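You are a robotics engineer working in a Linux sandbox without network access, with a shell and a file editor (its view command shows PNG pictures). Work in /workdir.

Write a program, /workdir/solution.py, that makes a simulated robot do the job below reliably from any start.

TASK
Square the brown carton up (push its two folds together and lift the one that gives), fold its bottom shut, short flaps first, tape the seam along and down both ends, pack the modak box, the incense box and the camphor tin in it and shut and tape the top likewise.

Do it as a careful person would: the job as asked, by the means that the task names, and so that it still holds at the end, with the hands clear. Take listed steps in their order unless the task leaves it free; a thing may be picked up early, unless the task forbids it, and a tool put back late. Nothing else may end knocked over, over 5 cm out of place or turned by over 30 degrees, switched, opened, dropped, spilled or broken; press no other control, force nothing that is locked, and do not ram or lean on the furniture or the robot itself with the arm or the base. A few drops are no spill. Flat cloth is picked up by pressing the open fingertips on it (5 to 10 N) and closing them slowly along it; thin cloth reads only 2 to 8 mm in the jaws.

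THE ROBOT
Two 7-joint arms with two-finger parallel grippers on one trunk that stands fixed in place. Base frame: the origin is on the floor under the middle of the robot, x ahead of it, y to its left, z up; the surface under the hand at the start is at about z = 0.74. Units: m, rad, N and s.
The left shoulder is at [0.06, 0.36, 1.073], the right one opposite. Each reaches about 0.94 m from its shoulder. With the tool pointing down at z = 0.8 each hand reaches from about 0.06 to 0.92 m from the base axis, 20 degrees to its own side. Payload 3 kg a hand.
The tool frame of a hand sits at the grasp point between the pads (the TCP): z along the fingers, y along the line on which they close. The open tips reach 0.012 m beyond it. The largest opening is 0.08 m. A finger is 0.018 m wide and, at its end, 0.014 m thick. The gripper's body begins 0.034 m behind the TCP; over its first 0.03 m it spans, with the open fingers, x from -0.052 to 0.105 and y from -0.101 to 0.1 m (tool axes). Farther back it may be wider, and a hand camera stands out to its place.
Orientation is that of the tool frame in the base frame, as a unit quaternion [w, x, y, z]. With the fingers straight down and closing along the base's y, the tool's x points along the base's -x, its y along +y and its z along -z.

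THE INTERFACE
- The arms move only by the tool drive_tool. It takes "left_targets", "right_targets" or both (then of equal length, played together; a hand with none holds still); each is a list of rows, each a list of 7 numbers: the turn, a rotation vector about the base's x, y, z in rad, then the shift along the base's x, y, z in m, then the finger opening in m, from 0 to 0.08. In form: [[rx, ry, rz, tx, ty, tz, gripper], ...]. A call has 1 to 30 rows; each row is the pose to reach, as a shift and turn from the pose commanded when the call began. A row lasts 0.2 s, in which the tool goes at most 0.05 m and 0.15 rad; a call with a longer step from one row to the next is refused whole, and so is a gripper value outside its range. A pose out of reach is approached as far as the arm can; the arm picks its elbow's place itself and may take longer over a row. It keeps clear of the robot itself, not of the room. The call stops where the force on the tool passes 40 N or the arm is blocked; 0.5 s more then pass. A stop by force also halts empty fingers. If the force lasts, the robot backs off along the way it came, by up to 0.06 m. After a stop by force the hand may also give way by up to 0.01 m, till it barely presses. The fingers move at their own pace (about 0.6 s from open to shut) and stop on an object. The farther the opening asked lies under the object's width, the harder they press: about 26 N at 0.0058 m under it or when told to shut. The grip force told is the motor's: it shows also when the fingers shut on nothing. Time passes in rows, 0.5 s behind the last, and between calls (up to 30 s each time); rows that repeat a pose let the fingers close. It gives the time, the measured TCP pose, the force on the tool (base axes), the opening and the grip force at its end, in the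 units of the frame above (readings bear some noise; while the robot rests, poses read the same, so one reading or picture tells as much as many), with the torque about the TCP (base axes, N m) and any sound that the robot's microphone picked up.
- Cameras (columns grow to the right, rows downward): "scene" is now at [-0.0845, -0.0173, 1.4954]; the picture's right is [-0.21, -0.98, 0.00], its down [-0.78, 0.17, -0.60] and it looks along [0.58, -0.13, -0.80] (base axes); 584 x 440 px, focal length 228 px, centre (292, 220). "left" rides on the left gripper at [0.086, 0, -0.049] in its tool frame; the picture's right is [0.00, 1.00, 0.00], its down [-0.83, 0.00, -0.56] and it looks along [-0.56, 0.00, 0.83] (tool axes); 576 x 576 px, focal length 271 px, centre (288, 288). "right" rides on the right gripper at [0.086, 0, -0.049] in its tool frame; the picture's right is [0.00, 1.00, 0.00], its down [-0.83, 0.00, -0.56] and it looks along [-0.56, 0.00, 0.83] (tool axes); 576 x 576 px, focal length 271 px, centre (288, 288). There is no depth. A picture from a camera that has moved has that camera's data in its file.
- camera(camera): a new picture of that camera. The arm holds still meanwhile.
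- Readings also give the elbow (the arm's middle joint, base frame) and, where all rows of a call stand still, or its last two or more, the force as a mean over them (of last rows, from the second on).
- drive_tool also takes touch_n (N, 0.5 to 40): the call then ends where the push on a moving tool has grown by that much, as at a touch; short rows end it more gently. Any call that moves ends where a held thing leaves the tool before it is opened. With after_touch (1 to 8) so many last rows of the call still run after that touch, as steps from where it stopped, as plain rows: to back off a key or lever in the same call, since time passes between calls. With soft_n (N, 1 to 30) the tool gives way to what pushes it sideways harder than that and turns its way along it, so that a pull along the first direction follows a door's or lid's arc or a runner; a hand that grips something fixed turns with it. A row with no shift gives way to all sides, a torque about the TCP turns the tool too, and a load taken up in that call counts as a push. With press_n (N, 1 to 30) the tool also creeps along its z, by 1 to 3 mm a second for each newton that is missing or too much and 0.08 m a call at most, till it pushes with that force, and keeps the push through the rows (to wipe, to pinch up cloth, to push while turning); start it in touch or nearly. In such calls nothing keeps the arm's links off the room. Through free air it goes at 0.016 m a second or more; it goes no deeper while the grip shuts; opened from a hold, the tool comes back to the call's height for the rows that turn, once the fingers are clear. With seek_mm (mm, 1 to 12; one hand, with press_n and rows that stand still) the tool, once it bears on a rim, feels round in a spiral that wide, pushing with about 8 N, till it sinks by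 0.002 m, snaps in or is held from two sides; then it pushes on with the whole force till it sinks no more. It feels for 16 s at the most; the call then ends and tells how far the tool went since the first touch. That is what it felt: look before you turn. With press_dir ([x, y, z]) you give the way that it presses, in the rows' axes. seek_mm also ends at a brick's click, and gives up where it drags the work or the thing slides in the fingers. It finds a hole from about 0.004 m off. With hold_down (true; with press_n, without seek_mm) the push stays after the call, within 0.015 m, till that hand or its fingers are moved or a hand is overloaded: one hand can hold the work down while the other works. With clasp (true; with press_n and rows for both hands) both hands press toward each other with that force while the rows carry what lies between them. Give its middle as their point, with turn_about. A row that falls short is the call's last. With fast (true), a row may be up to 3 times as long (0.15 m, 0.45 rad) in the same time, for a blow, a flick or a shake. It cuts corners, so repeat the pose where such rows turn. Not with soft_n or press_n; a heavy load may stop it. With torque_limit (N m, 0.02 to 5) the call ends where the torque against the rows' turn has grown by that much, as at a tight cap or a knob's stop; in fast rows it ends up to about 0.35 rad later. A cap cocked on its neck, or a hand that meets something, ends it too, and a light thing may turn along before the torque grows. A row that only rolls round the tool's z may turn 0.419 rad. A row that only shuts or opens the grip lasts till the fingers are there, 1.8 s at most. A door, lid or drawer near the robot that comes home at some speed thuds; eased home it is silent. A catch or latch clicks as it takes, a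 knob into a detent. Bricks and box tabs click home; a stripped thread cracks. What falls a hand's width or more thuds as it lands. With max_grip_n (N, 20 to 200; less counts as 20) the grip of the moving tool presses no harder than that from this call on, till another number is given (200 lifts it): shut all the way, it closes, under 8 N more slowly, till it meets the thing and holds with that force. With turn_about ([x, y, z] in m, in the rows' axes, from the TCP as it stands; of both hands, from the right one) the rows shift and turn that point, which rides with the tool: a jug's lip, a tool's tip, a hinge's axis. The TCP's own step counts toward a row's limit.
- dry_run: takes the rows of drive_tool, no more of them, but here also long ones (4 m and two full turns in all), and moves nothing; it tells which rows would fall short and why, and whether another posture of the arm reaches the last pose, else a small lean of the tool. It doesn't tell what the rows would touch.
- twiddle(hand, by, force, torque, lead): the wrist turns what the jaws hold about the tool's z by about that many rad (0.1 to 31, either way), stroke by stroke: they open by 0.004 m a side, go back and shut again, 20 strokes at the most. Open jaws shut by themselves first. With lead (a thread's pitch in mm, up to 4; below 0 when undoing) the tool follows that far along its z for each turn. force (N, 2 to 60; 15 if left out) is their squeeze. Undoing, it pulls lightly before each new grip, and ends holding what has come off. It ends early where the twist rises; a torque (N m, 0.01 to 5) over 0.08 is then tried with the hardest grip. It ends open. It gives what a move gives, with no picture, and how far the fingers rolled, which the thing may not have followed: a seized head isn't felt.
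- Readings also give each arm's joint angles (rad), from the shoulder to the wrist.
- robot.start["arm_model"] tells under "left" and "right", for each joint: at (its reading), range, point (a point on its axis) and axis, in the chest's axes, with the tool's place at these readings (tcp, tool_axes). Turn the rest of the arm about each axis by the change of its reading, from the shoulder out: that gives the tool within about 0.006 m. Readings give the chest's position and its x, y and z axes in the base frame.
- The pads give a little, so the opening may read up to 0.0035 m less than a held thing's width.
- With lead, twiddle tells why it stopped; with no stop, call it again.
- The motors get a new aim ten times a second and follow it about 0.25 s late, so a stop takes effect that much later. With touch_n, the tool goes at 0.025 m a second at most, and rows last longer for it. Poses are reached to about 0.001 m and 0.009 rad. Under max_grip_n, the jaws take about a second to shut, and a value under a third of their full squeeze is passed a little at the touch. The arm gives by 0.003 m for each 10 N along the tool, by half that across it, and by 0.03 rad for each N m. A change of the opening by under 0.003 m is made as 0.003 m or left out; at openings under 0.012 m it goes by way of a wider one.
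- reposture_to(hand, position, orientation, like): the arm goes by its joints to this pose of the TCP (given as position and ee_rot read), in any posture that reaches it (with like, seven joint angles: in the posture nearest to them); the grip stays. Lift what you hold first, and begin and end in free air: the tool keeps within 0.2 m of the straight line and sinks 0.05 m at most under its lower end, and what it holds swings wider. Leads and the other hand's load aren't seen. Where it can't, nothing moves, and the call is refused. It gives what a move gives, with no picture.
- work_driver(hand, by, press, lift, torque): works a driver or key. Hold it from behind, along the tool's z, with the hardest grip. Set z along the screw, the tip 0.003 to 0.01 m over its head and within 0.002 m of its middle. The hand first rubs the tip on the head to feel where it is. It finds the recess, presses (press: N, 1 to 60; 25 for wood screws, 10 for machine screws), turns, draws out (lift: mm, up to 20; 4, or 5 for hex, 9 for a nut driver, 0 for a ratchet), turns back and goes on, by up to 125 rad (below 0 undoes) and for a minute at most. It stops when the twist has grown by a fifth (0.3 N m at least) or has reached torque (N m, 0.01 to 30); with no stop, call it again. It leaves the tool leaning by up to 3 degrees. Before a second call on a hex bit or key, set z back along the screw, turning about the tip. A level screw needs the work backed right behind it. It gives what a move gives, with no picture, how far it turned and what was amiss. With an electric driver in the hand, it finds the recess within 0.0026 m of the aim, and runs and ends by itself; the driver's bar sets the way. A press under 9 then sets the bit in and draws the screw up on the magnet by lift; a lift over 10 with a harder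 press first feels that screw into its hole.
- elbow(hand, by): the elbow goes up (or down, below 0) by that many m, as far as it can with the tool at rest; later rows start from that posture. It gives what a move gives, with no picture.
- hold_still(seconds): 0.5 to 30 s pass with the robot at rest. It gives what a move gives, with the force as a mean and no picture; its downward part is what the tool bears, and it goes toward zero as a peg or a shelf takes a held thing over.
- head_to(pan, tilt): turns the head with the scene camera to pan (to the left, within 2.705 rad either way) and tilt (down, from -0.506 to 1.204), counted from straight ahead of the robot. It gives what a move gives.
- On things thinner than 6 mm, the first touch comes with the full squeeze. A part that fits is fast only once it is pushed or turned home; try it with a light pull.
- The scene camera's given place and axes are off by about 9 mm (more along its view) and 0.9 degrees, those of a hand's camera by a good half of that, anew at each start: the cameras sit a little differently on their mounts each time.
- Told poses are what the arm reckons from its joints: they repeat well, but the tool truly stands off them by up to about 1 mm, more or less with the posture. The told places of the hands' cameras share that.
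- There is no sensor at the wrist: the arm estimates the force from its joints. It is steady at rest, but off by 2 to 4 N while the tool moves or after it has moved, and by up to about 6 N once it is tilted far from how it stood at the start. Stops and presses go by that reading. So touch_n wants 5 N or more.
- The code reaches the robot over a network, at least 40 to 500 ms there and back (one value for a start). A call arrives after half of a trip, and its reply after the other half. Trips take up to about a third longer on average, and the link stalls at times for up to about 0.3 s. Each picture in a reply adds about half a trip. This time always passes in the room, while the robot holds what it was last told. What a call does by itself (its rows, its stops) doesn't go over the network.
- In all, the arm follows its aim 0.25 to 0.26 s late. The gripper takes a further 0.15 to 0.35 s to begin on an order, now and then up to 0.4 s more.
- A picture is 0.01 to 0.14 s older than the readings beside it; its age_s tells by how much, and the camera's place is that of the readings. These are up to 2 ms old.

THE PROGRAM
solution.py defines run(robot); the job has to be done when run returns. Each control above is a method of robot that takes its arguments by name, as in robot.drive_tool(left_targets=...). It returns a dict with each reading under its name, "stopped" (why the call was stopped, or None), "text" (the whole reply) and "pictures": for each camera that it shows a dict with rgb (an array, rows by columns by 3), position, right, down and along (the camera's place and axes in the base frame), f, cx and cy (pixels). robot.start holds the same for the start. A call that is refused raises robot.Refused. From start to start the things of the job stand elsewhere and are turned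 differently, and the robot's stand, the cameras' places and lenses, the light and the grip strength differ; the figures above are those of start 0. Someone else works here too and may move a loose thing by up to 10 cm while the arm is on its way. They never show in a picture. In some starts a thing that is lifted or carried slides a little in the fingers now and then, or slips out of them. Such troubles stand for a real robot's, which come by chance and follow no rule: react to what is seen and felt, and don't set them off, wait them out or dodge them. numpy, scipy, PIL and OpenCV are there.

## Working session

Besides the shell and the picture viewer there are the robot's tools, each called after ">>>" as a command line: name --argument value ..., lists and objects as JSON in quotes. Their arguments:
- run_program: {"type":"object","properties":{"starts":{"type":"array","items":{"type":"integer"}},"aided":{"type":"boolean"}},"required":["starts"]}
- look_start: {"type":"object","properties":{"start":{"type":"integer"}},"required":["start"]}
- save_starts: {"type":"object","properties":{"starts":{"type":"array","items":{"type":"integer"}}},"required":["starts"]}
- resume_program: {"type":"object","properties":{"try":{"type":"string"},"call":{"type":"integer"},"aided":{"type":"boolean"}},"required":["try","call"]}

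Start 0 reads:
clock: 0.0
left_position: [0.4076, 0.0501, 1.0679]
left_ee_rot: [0.0, 0.0, 1.0, 0.0]
left_contact_force: [0.0, 0.0, 0.0]
left_ft_torque: [0.0, 0.0, 0.0]
left_gripper_width: 0.08
left_grasp_force: 0.0
left_joint angles: [0.618, -0.241, 0.105, 2.344, 0.028, 1.037, 0.705]
left_elbow: [0.058, 0.3501, 1.3991]
right_position: [0.4116, -0.319, 1.0745]
right_ee_rot: [0.001, -0.001, 1.0, 0.0]
right_contact_force: [0.0, 0.0, 0.0]
right_ft_torque: [0.0, 0.0, 0.0]
right_gripper_width: 0.08
right_grasp_force: 0.0
right_joint angles: [0.03, -0.616, 0.08, 2.648, 0.052, 1.108, 0.07]
right_elbow: [-0.0563, -0.3569, 1.3781]
chest position: [-0.0, 0.0002, 1.073]
chest axes: [[1.0, 0.0004, 0.0], [-0.0004, 1.0, 0.0], [0.0, 0.0, 1.0]]
head pan, tilt: [-0.213, 0.932]
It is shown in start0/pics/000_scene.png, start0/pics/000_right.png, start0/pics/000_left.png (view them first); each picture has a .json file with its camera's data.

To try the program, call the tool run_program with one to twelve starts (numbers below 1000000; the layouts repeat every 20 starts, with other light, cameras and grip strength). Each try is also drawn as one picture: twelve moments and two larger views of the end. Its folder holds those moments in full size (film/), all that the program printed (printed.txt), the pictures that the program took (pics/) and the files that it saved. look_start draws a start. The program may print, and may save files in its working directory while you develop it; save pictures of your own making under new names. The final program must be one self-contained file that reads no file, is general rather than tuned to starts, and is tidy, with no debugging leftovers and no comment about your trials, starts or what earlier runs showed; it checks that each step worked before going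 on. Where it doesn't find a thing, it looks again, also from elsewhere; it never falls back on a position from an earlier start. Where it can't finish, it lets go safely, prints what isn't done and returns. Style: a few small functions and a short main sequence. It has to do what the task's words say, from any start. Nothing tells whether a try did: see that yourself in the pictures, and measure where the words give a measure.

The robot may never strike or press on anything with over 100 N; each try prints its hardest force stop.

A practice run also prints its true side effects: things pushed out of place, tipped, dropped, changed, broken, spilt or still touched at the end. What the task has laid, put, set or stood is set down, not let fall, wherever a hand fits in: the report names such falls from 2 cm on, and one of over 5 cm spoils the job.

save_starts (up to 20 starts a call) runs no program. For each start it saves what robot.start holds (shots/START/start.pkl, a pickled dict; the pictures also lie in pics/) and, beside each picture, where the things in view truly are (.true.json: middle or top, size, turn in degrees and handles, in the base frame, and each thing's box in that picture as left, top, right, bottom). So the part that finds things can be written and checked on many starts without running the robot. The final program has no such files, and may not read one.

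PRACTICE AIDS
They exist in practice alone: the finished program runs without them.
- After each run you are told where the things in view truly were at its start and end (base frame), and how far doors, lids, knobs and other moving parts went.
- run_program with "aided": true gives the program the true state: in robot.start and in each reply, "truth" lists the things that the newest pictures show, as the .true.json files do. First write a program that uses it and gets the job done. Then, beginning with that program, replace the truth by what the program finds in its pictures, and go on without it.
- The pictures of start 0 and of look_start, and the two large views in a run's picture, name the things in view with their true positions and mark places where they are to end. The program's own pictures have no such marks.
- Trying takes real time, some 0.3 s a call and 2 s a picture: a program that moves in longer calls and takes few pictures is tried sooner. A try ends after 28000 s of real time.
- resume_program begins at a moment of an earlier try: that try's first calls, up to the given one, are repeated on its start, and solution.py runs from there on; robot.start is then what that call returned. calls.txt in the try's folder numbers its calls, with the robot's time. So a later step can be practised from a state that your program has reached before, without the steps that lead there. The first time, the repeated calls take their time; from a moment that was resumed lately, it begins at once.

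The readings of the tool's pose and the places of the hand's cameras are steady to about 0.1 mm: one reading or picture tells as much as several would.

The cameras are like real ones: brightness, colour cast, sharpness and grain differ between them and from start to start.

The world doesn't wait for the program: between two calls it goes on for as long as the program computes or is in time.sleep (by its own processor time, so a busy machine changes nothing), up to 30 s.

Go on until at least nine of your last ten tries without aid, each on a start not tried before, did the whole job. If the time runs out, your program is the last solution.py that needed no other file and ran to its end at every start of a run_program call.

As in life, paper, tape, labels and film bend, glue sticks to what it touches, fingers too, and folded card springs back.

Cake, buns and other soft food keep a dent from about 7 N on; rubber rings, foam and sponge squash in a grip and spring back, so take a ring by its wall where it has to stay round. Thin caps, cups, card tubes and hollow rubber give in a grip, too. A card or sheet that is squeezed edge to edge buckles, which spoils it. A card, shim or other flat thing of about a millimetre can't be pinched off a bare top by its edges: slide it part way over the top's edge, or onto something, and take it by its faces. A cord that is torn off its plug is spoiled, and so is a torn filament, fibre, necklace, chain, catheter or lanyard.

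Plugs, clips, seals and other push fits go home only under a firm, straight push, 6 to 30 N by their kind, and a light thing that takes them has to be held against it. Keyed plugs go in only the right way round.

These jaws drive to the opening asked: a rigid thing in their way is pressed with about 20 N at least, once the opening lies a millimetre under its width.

```bash
cd /workdir; ls -laR . | head -50; cat start0/pics/*.json; nproc; python3 -V
```

```text
.:
total 16
drwxr-xr-x  4 agent agent 4096 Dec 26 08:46 .
drwxr-xr-x 22 root  root  4096 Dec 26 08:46 ..
drwxr-xr-x  2 agent agent 4096 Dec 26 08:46 pics
drwxr-xr-x  3 agent agent 4096 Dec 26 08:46 start0

./pics:
total 8
drwxr-xr-x 2 agent agent 4096 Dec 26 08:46 .
drwxr-xr-x 4 agent agent 4096 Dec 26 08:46 ..

./start0:
total 12
drwxr-xr-x 3 agent agent 4096 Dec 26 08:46 .
drwxr-xr-x 4 agent agent 4096 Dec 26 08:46 ..
drwxr-xr-x 2 agent agent 4096 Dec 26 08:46 pics

./start0/pics:
total 1320
drwxr-xr-x 2 agent agent   4096 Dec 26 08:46 .
drwxr-xr-x 3 agent agent   4096 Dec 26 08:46 ..
-rw-r--r-- 1 agent agent    197 Jan  1  1970 000_left.json
-rw-r--r-- 1 agent agent 416085 Jan  1  1970 000_left.png
-rw-r--r-- 1 agent agent    194 Jan  1  1970 000_right.json
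-rw-r--r-- 1 agent agent 504479 Jan  1  1970 000_right.png
-rw-r--r-- 1 agent agent    200 Jan  1  1970 000_scene.json
-rw-r--r-- 1 agent agent 404784 Jan  1  1970 000_scene.png
{"position": [0.3217, 0.0504, 1.1171], "right": [0.0004, 1.0, -0.0004], "down": [0.8272, -0.0001, 0.5619], "along": [0.5619, -0.0006, -0.8272], "f": 271.3, "cx": 288.0, "cy": 288.0, "age_s": 0.021}{"position": [0.3258, -0.3193, 1.1237], "right": [0.0, 1.0, -0.0006], "down": [0.8267, 0.0003, 0.5626], "along": [0.5626, -0.0005, -0.8267], "f": 271.3, "cx": 288.0, "cy": 288.0, "age_s": 0.028}{"position": [-0.0845, -0.0173, 1.4954], "right": [-0.2111, -0.9775, 0.0], "down": [-0.7843, 0.1694, -0.5968], "along": [0.5833, -0.126, -0.8024], "f": 227.8, "cx": 292.0, "cy": 220.0, "age_s": 0.039}2
Python 3.13.15
```

View /workdir/start0/pics/000_scene.png

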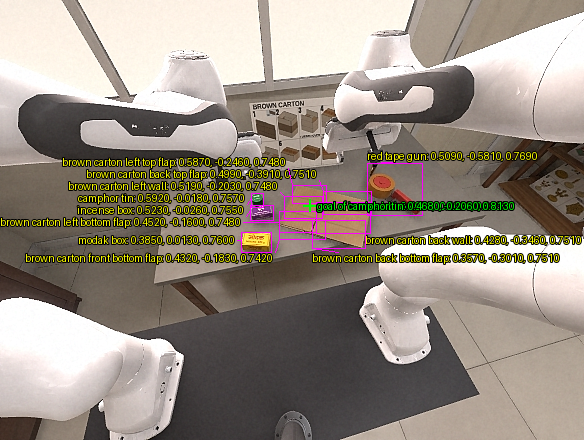

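View /workdir/start0/pics/000_right.png

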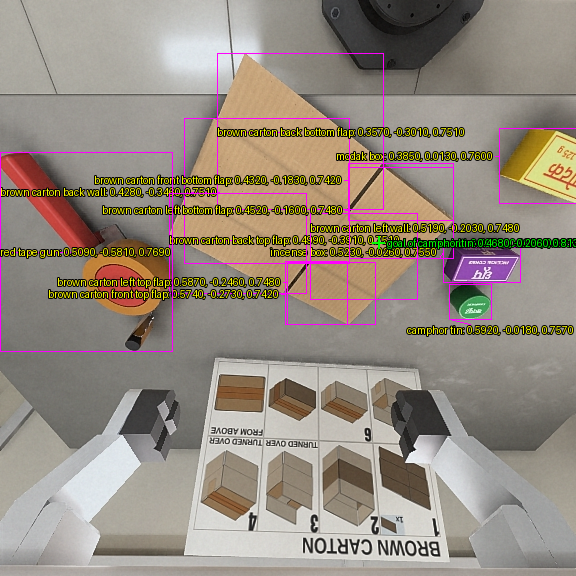

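View /workdir/start0/pics/000_left.png

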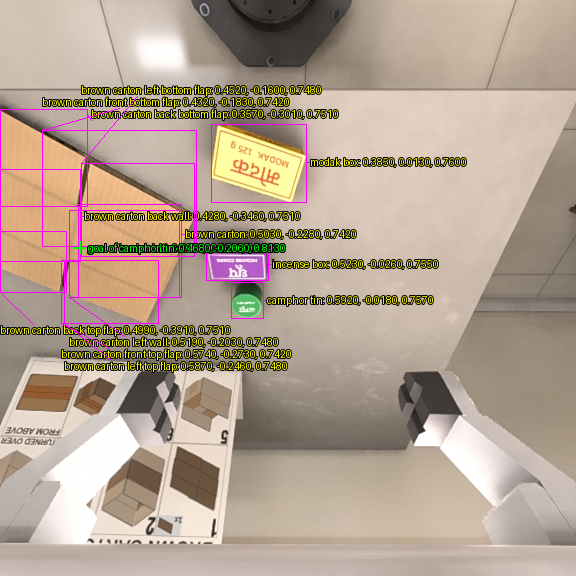

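>>> save_starts --starts '[0,1,2,3,4,5,6,7,8,9,10,11,12,13,14,15,16,17,18,19]'

```text
shots/0: start.pkl, pics/000_scene.true.json, pics/000_right.true.json, pics/000_left.true.json
shots/1: start.pkl, pics/000_scene.true.json, pics/000_right.true.json, pics/000_left.true.json
shots/2: start.pkl, pics/000_scene.true.json, pics/000_right.true.json, pics/000_left.true.json
shots/3: start.pkl, pics/000_scene.true.json, pics/000_right.true.json, pics/000_left.true.json
shots/4: start.pkl, pics/000_scene.true.json, pics/000_right.true.json, pics/000_left.true.json
shots/5: start.pkl, pics/000_scene.true.json, pics/000_right.true.json, pics/000_left.true.json
shots/6: start.pkl, pics/000_scene.true.json, pics/000_right.true.json, pics/000_left.true.json
shots/7: start.pkl, pics/000_scene.true.json, pics/000_right.true.json, pics/000_left.true.json
shots/8: start.pkl, pics/000_scene.true.json, pics/000_right.true.json, pics/000_left.true.json
shots/9: start.pkl, pics/000_scene.true.json, pics/000_right.true.json, pics/000_left.true.json
shots/10: start.pkl, pics/000_scene.true.json, pics/000_right.true.json, pics/000_left.true.json
shots/11: start.pkl, pics/000_scene.true.json, pics/000_right.true.json, pics/000_left.true.json
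shots/12: start.pkl, pics/000_scene.true.json, pics/000_right.true.json, pics/000_left.true.json
shots/13: start.pkl, pics/000_scene.true.json, pics/000_right.true.json, pics/000_left.true.json
shots/14: start.pkl, pics/000_scene.true.json, pics/000_right.true.json, pics/000_left.true.json
shots/15: start.pkl, pics/000_scene.true.json, pics/000_right.true.json, pics/000_left.true.json
shots/16: start.pkl, pics/000_scene.true.json, pics/000_right.true.json, pics/000_left.true.json
shots/17: start.pkl, pics/000_scene.true.json, pics/000_right.true.json, pics/000_left.true.json
shots/18: start.pkl, pics/000_scene.true.json, pics/000_right.true.json, pics/000_left.true.json
shots/19: start.pkl, pics/000_scene.true.json, pics/000_right.true.json, pics/000_left.true.json
```

```bash
cd /workdir; ls shots/0 shots/0/pics; for c in scene right left; do echo $c; cat shots/0/pics/000_$c.true.json; echo; done; python3 -c "
import pickle
s=pickle.load(open('shots/0/start.pkl','rb'))
for k,v in s.items():
    if k=='pictures':
        for c,p in v.items(): print(c,{a:(b.shape if a=='rgb' else b) for a,b in p.items()})
    else: print(k,repr(v))
"; pip list 2>/dev/null
```

```text
shots/0:
pics
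start.pkl

shots/0/pics:
000_left.json
000_left.png
000_left.true.json
000_right.json
000_right.png
000_right.true.json
000_scene.json
000_scene.png
000_scene.true.json
scene
{"time_s": 0.0, "things": [{"name": "brown carton", "centre": [0.503, -0.228, 0.742], "size": [0.2, 0.096, 0.004], "yaw": -122.0, "tilt": 0, "foot_top_z": [0.74, 0.743]}, {"name": "modak box", "centre": [0.385, 0.013, 0.76], "size": [0.1, 0.055, 0.04], "yaw": -107.0, "tilt": 0, "foot_top_z": [0.74, 0.78], "box": [241, 232, 271, 252]}, {"name": "brown carton inside", "top": [0.468, -0.206, 0.813], "size": [0.188, 0.128], "yaw": -122.0}, {"name": "incense box", "centre": [0.523, -0.026, 0.755], "size": [0.085, 0.045, 0.03], "yaw": -90.0, "tilt": 0, "foot_top_z": [0.74, 0.77], "box": [250, 205, 273, 220]}, {"name": "camphor tin", "centre": [0.592, -0.018, 0.757], "size": [0.049, 0.049, 0.035], "yaw": -87.0, "tilt": 0, "foot_top_z": [0.74, 0.775], "box": [251, 193, 263, 207]}, {"name": "brown carton back wall", "centre": [0.428, -0.346, 0.751], "moves": "turns", "axis": [-0.84, 0.54, 0.0], "pivot": [0.375, -0.431, 0.749], "now": 178.0, "shut_open": [90.0, 0.0], "box": [316, 202, 370, 233]}, {"name": "brown carton back bottom flap", "centre": [0.357, -0.301, 0.751], "handles": [[0.317, -0.314, 0.751]], "moves": "turns", "axis": [-0.54, -0.84, 0.0], "pivot": [0.388, -0.321, 0.751], "now": 0.0, "shut_open": [90.0, 0.0], "box": [312, 220, 365, 248]}, {"name": "brown carton back top flap", "centre": [0.499, -0.391, 0.751], "handles": [[0.522, -0.406, 0.751]], "moves": "turns", "axis": [0.54, 0.84, 0.0], "pivot": [0.469, -0.372, 0.751], "now": 0.0, "shut_open": [90.0, 0.0], "box": [323, 191, 371, 214]}, {"name": "brown carton front bottom flap", "centre": [0.432, -0.183, 0.742], "handles": [[0.427, -0.141, 0.742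]], "moves": "turns", "axis": [0.54, 0.84, 0.0], "pivot": [0.463, -0.202, 0.742], "now": 0.0, "shut_open": [90.0, 0.0], "box": [279, 220, 325, 239]}, {"name": "brown carton left wall", "centre": [0.519, -0.203, 0.748], "moves": "turns", "axis": [-0.84, 0.54, 0.0], "pivot": [0.482, -0.262, 0.749], "now": 2.0, "shut_open": [90.0, 0.0], "box": [284, 196, 322, 218]}, {"name": "brown carton left bottom flap", "centre": [0.452, -0.16, 0.748], "handles": [[0.417, -0.164, 0.749]], "moves": "turns", "axis": [-0.54, -0.84, 0.03], "pivot": [0.482, -0.179, 0.748], "now": 0.0, "shut_open": [90.0, 0.0], "box": [279, 211, 316, 232]}, {"name": "brown carton front top flap", "centre": [0.574, -0.273, 0.742], "handles": [[0.597, -0.288, 0.742]], "moves": "turns", "axis": [-0.54, -0.84, 0.0], "pivot": [0.544, -0.254, 0.742], "now": 0.0, "shut_open": [90.0, 0.0]}, {"name": "brown carton left top flap", "centre": [0.587, -0.246, 0.748], "handles": [[0.61, -0.26, 0.748]], "moves": "turns", "axis": [0.54, 0.84, -0.03], "pivot": [0.557, -0.227, 0.748], "now": 0.0, "shut_open": [90.0, 0.0], "box": [292, 185, 326, 203]}, {"name": "red tape gun", "centre": [0.509, -0.581, 0.769], "size": [0.307, 0.125, 0.058], "yaw": 19.0, "tilt": 0, "foot_top_z": [0.74, 0.798], "handles": [[0.426, -0.628, 0.769]], "box": [367, 163, 422, 215]}]}
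right
{"time_s": 0.0, "things": [{"name": "brown carton", "centre": [0.503, -0.228, 0.742], "size": [0.2, 0.096, 0.004], "yaw": -122.0, "tilt": 0, "foot_top_z": [0.74, 0.743]}, {"name": "modak box", "centre": [0.385, 0.013, 0.76], "size": [0.1, 0.055, 0.04], "yaw": -107.0, "tilt": 0, "foot_top_z": [0.74, 0.78], "box": [499, 128, 576, 203]}, {"name": "brown carton inside", "top": [0.468, -0.206, 0.813], "size": [0.188, 0.128], "yaw": -122.0}, {"name": "incense box", "centre": [0.523, -0.026, 0.755], "size": [0.085, 0.045, 0.03], "yaw": -90.0, "tilt": 0, "foot_top_z": [0.74, 0.77], "box": [443, 247, 520, 282]}, {"name": "camphor tin", "centre": [0.592, -0.018, 0.757], "size": [0.049, 0.049, 0.035], "yaw": -87.0, "tilt": 0, "foot_top_z": [0.74, 0.775], "box": [449, 284, 491, 319]}, {"name": "brown carton back wall", "centre": [0.428, -0.346, 0.751], "moves": "turns", "axis": [-0.84, 0.54, 0.0], "pivot": [0.375, -0.431, 0.749], "now": 178.0, "shut_open": [90.0, 0.0], "box": [184, 118, 349, 263]}, {"name": "brown carton back bottom flap", "centre": [0.357, -0.301, 0.751], "handles": [[0.317, -0.314, 0.751]], "moves": "turns", "axis": [-0.54, -0.84, 0.0], "pivot": [0.388, -0.321, 0.751], "now": 0.0, "shut_open": [90.0, 0.0], "box": [217, 53, 383, 209]}, {"name": "brown carton back top flap", "centre": [0.499, -0.391, 0.751], "handles": [[0.522, -0.406, 0.751]], "moves": "turns", "axis": [0.54, 0.84, 0.0], "pivot": [0.469, -0.372, 0.751], "now": 0.0, "shut_open": [90.0, 0.0], "box": [169, 193, 306, 293]}, {"name": "brown carton front bottom flap", "centre": [0.432, -0.183, 0.742], "handles": [[0.427, -0.141, 0.742]], "moves": "turns", "axis": [0.54, 0.84, 0.0], "pivot": [0.463, -0.202, 0.742], "now": 0.0, "shut_open": [90.0, 0.0], "box": [348, 163, 453, 220]}, {"name": "brown carton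 left wall", "centre": [0.519, -0.203, 0.748], "moves": "turns", "axis": [-0.84, 0.54, 0.0], "pivot": [0.482, -0.262, 0.749], "now": 2.0, "shut_open": [90.0, 0.0], "box": [310, 213, 417, 299]}, {"name": "brown carton left bottom flap", "centre": [0.452, -0.16, 0.748], "handles": [[0.417, -0.164, 0.749]], "moves": "turns", "axis": [-0.54, -0.84, 0.03], "pivot": [0.482, -0.179, 0.748], "now": 0.0, "shut_open": [90.0, 0.0], "box": [349, 167, 453, 258]}, {"name": "brown carton front top flap", "centre": [0.574, -0.273, 0.742], "handles": [[0.597, -0.288, 0.742]], "moves": "turns", "axis": [-0.54, -0.84, 0.0], "pivot": [0.544, -0.254, 0.742], "now": 0.0, "shut_open": [90.0, 0.0], "box": [285, 261, 347, 324]}, {"name": "brown carton left top flap", "centre": [0.587, -0.246, 0.748], "handles": [[0.61, -0.26, 0.748]], "moves": "turns", "axis": [0.54, 0.84, -0.03], "pivot": [0.557, -0.227, 0.748], "now": 0.0, "shut_open": [90.0, 0.0], "box": [287, 262, 375, 324]}, {"name": "red tape gun", "centre": [0.509, -0.581, 0.769], "size": [0.307, 0.125, 0.058], "yaw": 19.0, "tilt": 0, "foot_top_z": [0.74, 0.798], "handles": [[0.426, -0.628, 0.769]], "box": [0, 152, 172, 351]}]}
left
{"time_s": 0.0, "things": [{"name": "brown carton", "centre": [0.503, -0.228, 0.742], "size": [0.2, 0.096, 0.004], "yaw": -122.0, "tilt": 0, "foot_top_z": [0.74, 0.743], "box": [78, 204, 181, 297]}, {"name": "modak box", "centre": [0.385, 0.013, 0.76], "size": [0.1, 0.055, 0.04], "yaw": -107.0, "tilt": 0, "foot_top_z": [0.74, 0.78], "box": [211, 124, 306, 202]}, {"name": "brown carton inside", "top": [0.468, -0.206, 0.813], "size": [0.188, 0.128], "yaw": -122.0}, {"name": "incense box", "centre": [0.523, -0.026, 0.755], "size": [0.085, 0.045, 0.03], "yaw": -90.0, "tilt": 0, "foot_top_z": [0.74, 0.77], "box": [206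, 244, 268, 280]}, {"name": "camphor tin", "centre": [0.592, -0.018, 0.757], "size": [0.049, 0.049, 0.035], "yaw": -87.0, "tilt": 0, "foot_top_z": [0.74, 0.775], "box": [231, 282, 263, 318]}, {"name": "brown carton back wall", "centre": [0.428, -0.346, 0.751], "moves": "turns", "axis": [-0.84, 0.54, 0.0], "pivot": [0.375, -0.431, 0.749], "now": 178.0, "shut_open": [90.0, 0.0], "box": [0, 169, 80, 261]}, {"name": "brown carton back bottom flap", "centre": [0.357, -0.301, 0.751], "handles": [[0.317, -0.314, 0.751]], "moves": "turns", "axis": [-0.54, -0.84, 0.0], "pivot": [0.388, -0.321, 0.751], "now": 0.0, "shut_open": [90.0, 0.0], "box": [0, 109, 87, 206]}, {"name": "brown carton back top flap", "centre": [0.499, -0.391, 0.751], "handles": [[0.522, -0.406, 0.751]], "moves": "turns", "axis": [0.54, 0.84, 0.0], "pivot": [0.469, -0.372, 0.751], "now": 0.0, "shut_open": [90.0, 0.0], "box": [0, 231, 66, 292]}, {"name": "brown carton front bottom flap", "centre": [0.432, -0.183, 0.742], "handles": [[0.427, -0.141, 0.742]], "moves": "turns", "axis": [0.54, 0.84, 0.0], "pivot": [0.463, -0.202, 0.742], "now": 0.0, "shut_open": [90.0, 0.0], "box": [42, 130, 196, 246]}, {"name": "brown carton left wall", "centre": [0.519, -0.203, 0.748], "moves": "turns", "axis": [-0.84, 0.54, 0.0], "pivot": [0.482, -0.262, 0.749], "now": 2.0, "shut_open": [90.0, 0.0], "box": [69, 210, 179, 297]}, {"name": "brown carton left bottom flap", "centre": [0.452, -0.16, 0.748], "handles": [[0.417, -0.164, 0.749]], "moves": "turns", "axis": [-0.54, -0.84, 0.03], "pivot": [0.482, -0.179, 0.748], "now": 0.0, "shut_open": [90.0, 0.0], "box": [81, 163, 194, 256]}, {"name": "brown carton front top flap", "centre": [0.574, -0.273, 0.742], "handles": [[0.597, -0.288, 0.742]], "moves": "turns", "axis": [-0.54, -0.84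, 0.0], "pivot": [0.544, -0.254, 0.742], "now": 0.0, "shut_open": [90.0, 0.0], "box": [61, 260, 158, 323]}, {"name": "brown carton left top flap", "centre": [0.587, -0.246, 0.748], "handles": [[0.61, -0.26, 0.748]], "moves": "turns", "axis": [0.54, 0.84, -0.03], "pivot": [0.557, -0.227, 0.748], "now": 0.0, "shut_open": [90.0, 0.0], "box": [64, 260, 158, 323]}, {"name": "red tape gun", "centre": [0.509, -0.581, 0.769], "size": [0.307, 0.125, 0.058], "yaw": 19.0, "tilt": 0, "foot_top_z": [0.74, 0.798], "handles": [[0.426, -0.628, 0.769]]}]}
stopped None
text 'clock: 0.0\nleft_position: [0.4076, 0.0501, 1.0679]\nleft_ee_rot: [0.0, 0.0, 1.0, 0.0]\nleft_contact_force: [0.0, 0.0, 0.0]\nleft_ft_torque: [0.0, 0.0, 0.0]\nleft_gripper_width: 0.08\nleft_grasp_force: 0.0\nleft_joint angles: [0.618, -0.241, 0.105, 2.344, 0.028, 1.037, 0.705]\nleft_elbow: [0.058, 0.3501, 1.3991]\nright_position: [0.4116, -0.319, 1.0745]\nright_ee_rot: [0.001, -0.001, 1.0, 0.0]\nright_contact_force: [0.0, 0.0, 0.0]\nright_ft_torque: [0.0, 0.0, 0.0]\nright_gripper_width: 0.08\nright_grasp_force: 0.0\nright_joint angles: [0.03, -0.616, 0.08, 2.648, 0.052, 1.108, 0.07]\nright_elbow: [-0.0563, -0.3569, 1.3781]\nchest position: [-0.0, 0.0002, 1.073]\nchest axes: [[1.0, 0.0004, 0.0], [-0.0004, 1.0, 0.0], [0.0, 0.0, 1.0]]\nhead pan, tilt: [-0.213, 0.932]'
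clock 0.0
left_position [0.4076, 0.0501, 1.0679]
left_ee_rot [0.0, 0.0, 1.0, 0.0]
left_contact_force [0.0, 0.0, 0.0]
left_ft_torque [0.0, 0.0, 0.0]
left_gripper_width 0.08
left_grasp_force 0.0
left_joint angles [0.618, -0.241, 0.105, 2.344, 0.028, 1.037, 0.705]
left_elbow [0.058, 0.3501, 1.3991]
right_position [0.4116, -0.319, 1.0745]
right_ee_rot [0.001, -0.001, 1.0, 0.0]
right_contact_force [0.0, 0.0, 0.0]
right_ft_torque [0.0, 0.0, 0.0]
right_gripper_width 0.08
right_grasp_force 0.0
right_joint angles [0.03, -0.616, 0.08, 2.648, 0.052, 1.108, 0.07]
right_elbow [-0.0563, -0.3569, 1.3781]
chest position [-0.0, 0.0002, 1.073]
chest axes [[1.0, 0.0004, 0.0], [-0.0004, 1.0, 0.0], [0.0, 0.0, 1.0]]
head pan, tilt [-0.213, 0.932]
scene {'position': array([-0.0845, -0.0173,  1.4954]), 'right': array([-0.2111, -0.9775,  0.    ]), 'down': array([-0.7843,  0.1694, -0.5968]), 'along': array([ 0.5833, -0.126 , -0.8024]), 'f': 227.8, 'cx': 292.0, 'cy': 220.0, 'age_s': 0.039, 'rgb': (440, 584, 3)}
right {'position': array([ 0.3258, -0.3193,  1.1237]), 'right': array([ 0.e+00,  1.e+00, -6.e-04]), 'down': array([8.267e-01, 3.000e-04, 5.626e-01]), 'along': array([ 5.626e-01, -5.000e-04, -8.267e-01]), 'f': 271.3, 'cx': 288.0, 'cy': 288.0, 'age_s': 0.028, 'rgb': (576, 576, 3)}
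left {'position': array([0.3217, 0.0504, 1.1171]), 'right': array([ 4.e-04,  1.e+00, -4.e-04]), 'down': array([ 8.272e-01, -1.000e-04,  5.619e-01]), 'along': array([ 5.619e-01, -6.000e-04, -8.272e-01]), 'f': 271.3, 'cx': 288.0, 'cy': 288.0, 'age_s': 0.021, 'rgb': (576, 576, 3)}
arm_model {'left': {'at': [0.6182, -0.24086, 0.10524, 2.34398, 0.02862, 1.03742, 0.70599], 'range': [[-2.86234, 2.86234], [-1.72788, 1.72788], [-2.86234, 2.86234], [0.10472, 3.03687], [-2.86234, 2.86234], [-0.57596, 3.12414], [-3.64774, 2.07694]], 'point': [[0.06, 0.36, 0.0], [0.06, 0.36, 0.0], [-0.0014, 0.4037, 0.3069], [0.0585, 0.3504, 0.3264], [0.3405, 0.1069, 0.2021], [0.3405, 0.1069, 0.2021], [0.4075, 0.0499, 0.0951]], 'axis': [[0.0, 0.0, -1.0], [0.5796, 0.8149, 0.0], [0.1943, -0.1382, -0.9712], [0.6596, 0.7512, 0.0251], [-0.6553, 0.5584, 0.5086], [0.6488, 0.7609, 0.0005], [-0.0002, -0.0005, 1.0]], 'slides': [False, False, False, False, False, False, False], 'tcp': [0.4075, 0.05, -0.0049], 'tool_axes': [[-1.0, 0.0, -0.0002], [0.0001, 1.0, 0.0005], [0.0002, 0.0005, -1.0]]}, 'right': {'at': [0.02915, -0.61662, 0.07959, 2.64749, 0.05149, 1.10863, 0.07051], 'range': [[-2.86234, 2.86234], [-1.72788, 1.72788], [-2.86234, 2.86234], [0.10472, 3.03687], [-2.86234, 2.86234], [-0.57596, 3.12414], [-3.64774, 2.07694]], 'point': [[0.06, -0.36, 0.0], [0.06, -0.36, 0.0], [-0.1227, -0.3653, 0.2578], [-0.0558, -0.3568, 0.3054], [0.3235, -0.3255, 0.2083], [0.3235, -0.3255, 0.2083], [0.4114, -0.3192, 0.1014]], 'axis': [[0.0, 0.0, 1.0], [-0.0291, 0.9996, 0.0], [-0.5781, -0.0168, 0.8158], [-0.0939, 0.9945, -0.046], [0.8933, 0.0638, -0.4449], [-0.0711, 0.9975, 0.0002], [0.0011, 0.0002, -1.0]], 'slides': [False, False, False, False, False, False, False], 'tcp': [0.4115, -0.3192, 0.0014], 'tool_axes': [[-1.0, -0.0006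, -0.0011], [-0.0006, 1.0, 0.0002], [0.0011, 0.0002, -1.0]]}}
```

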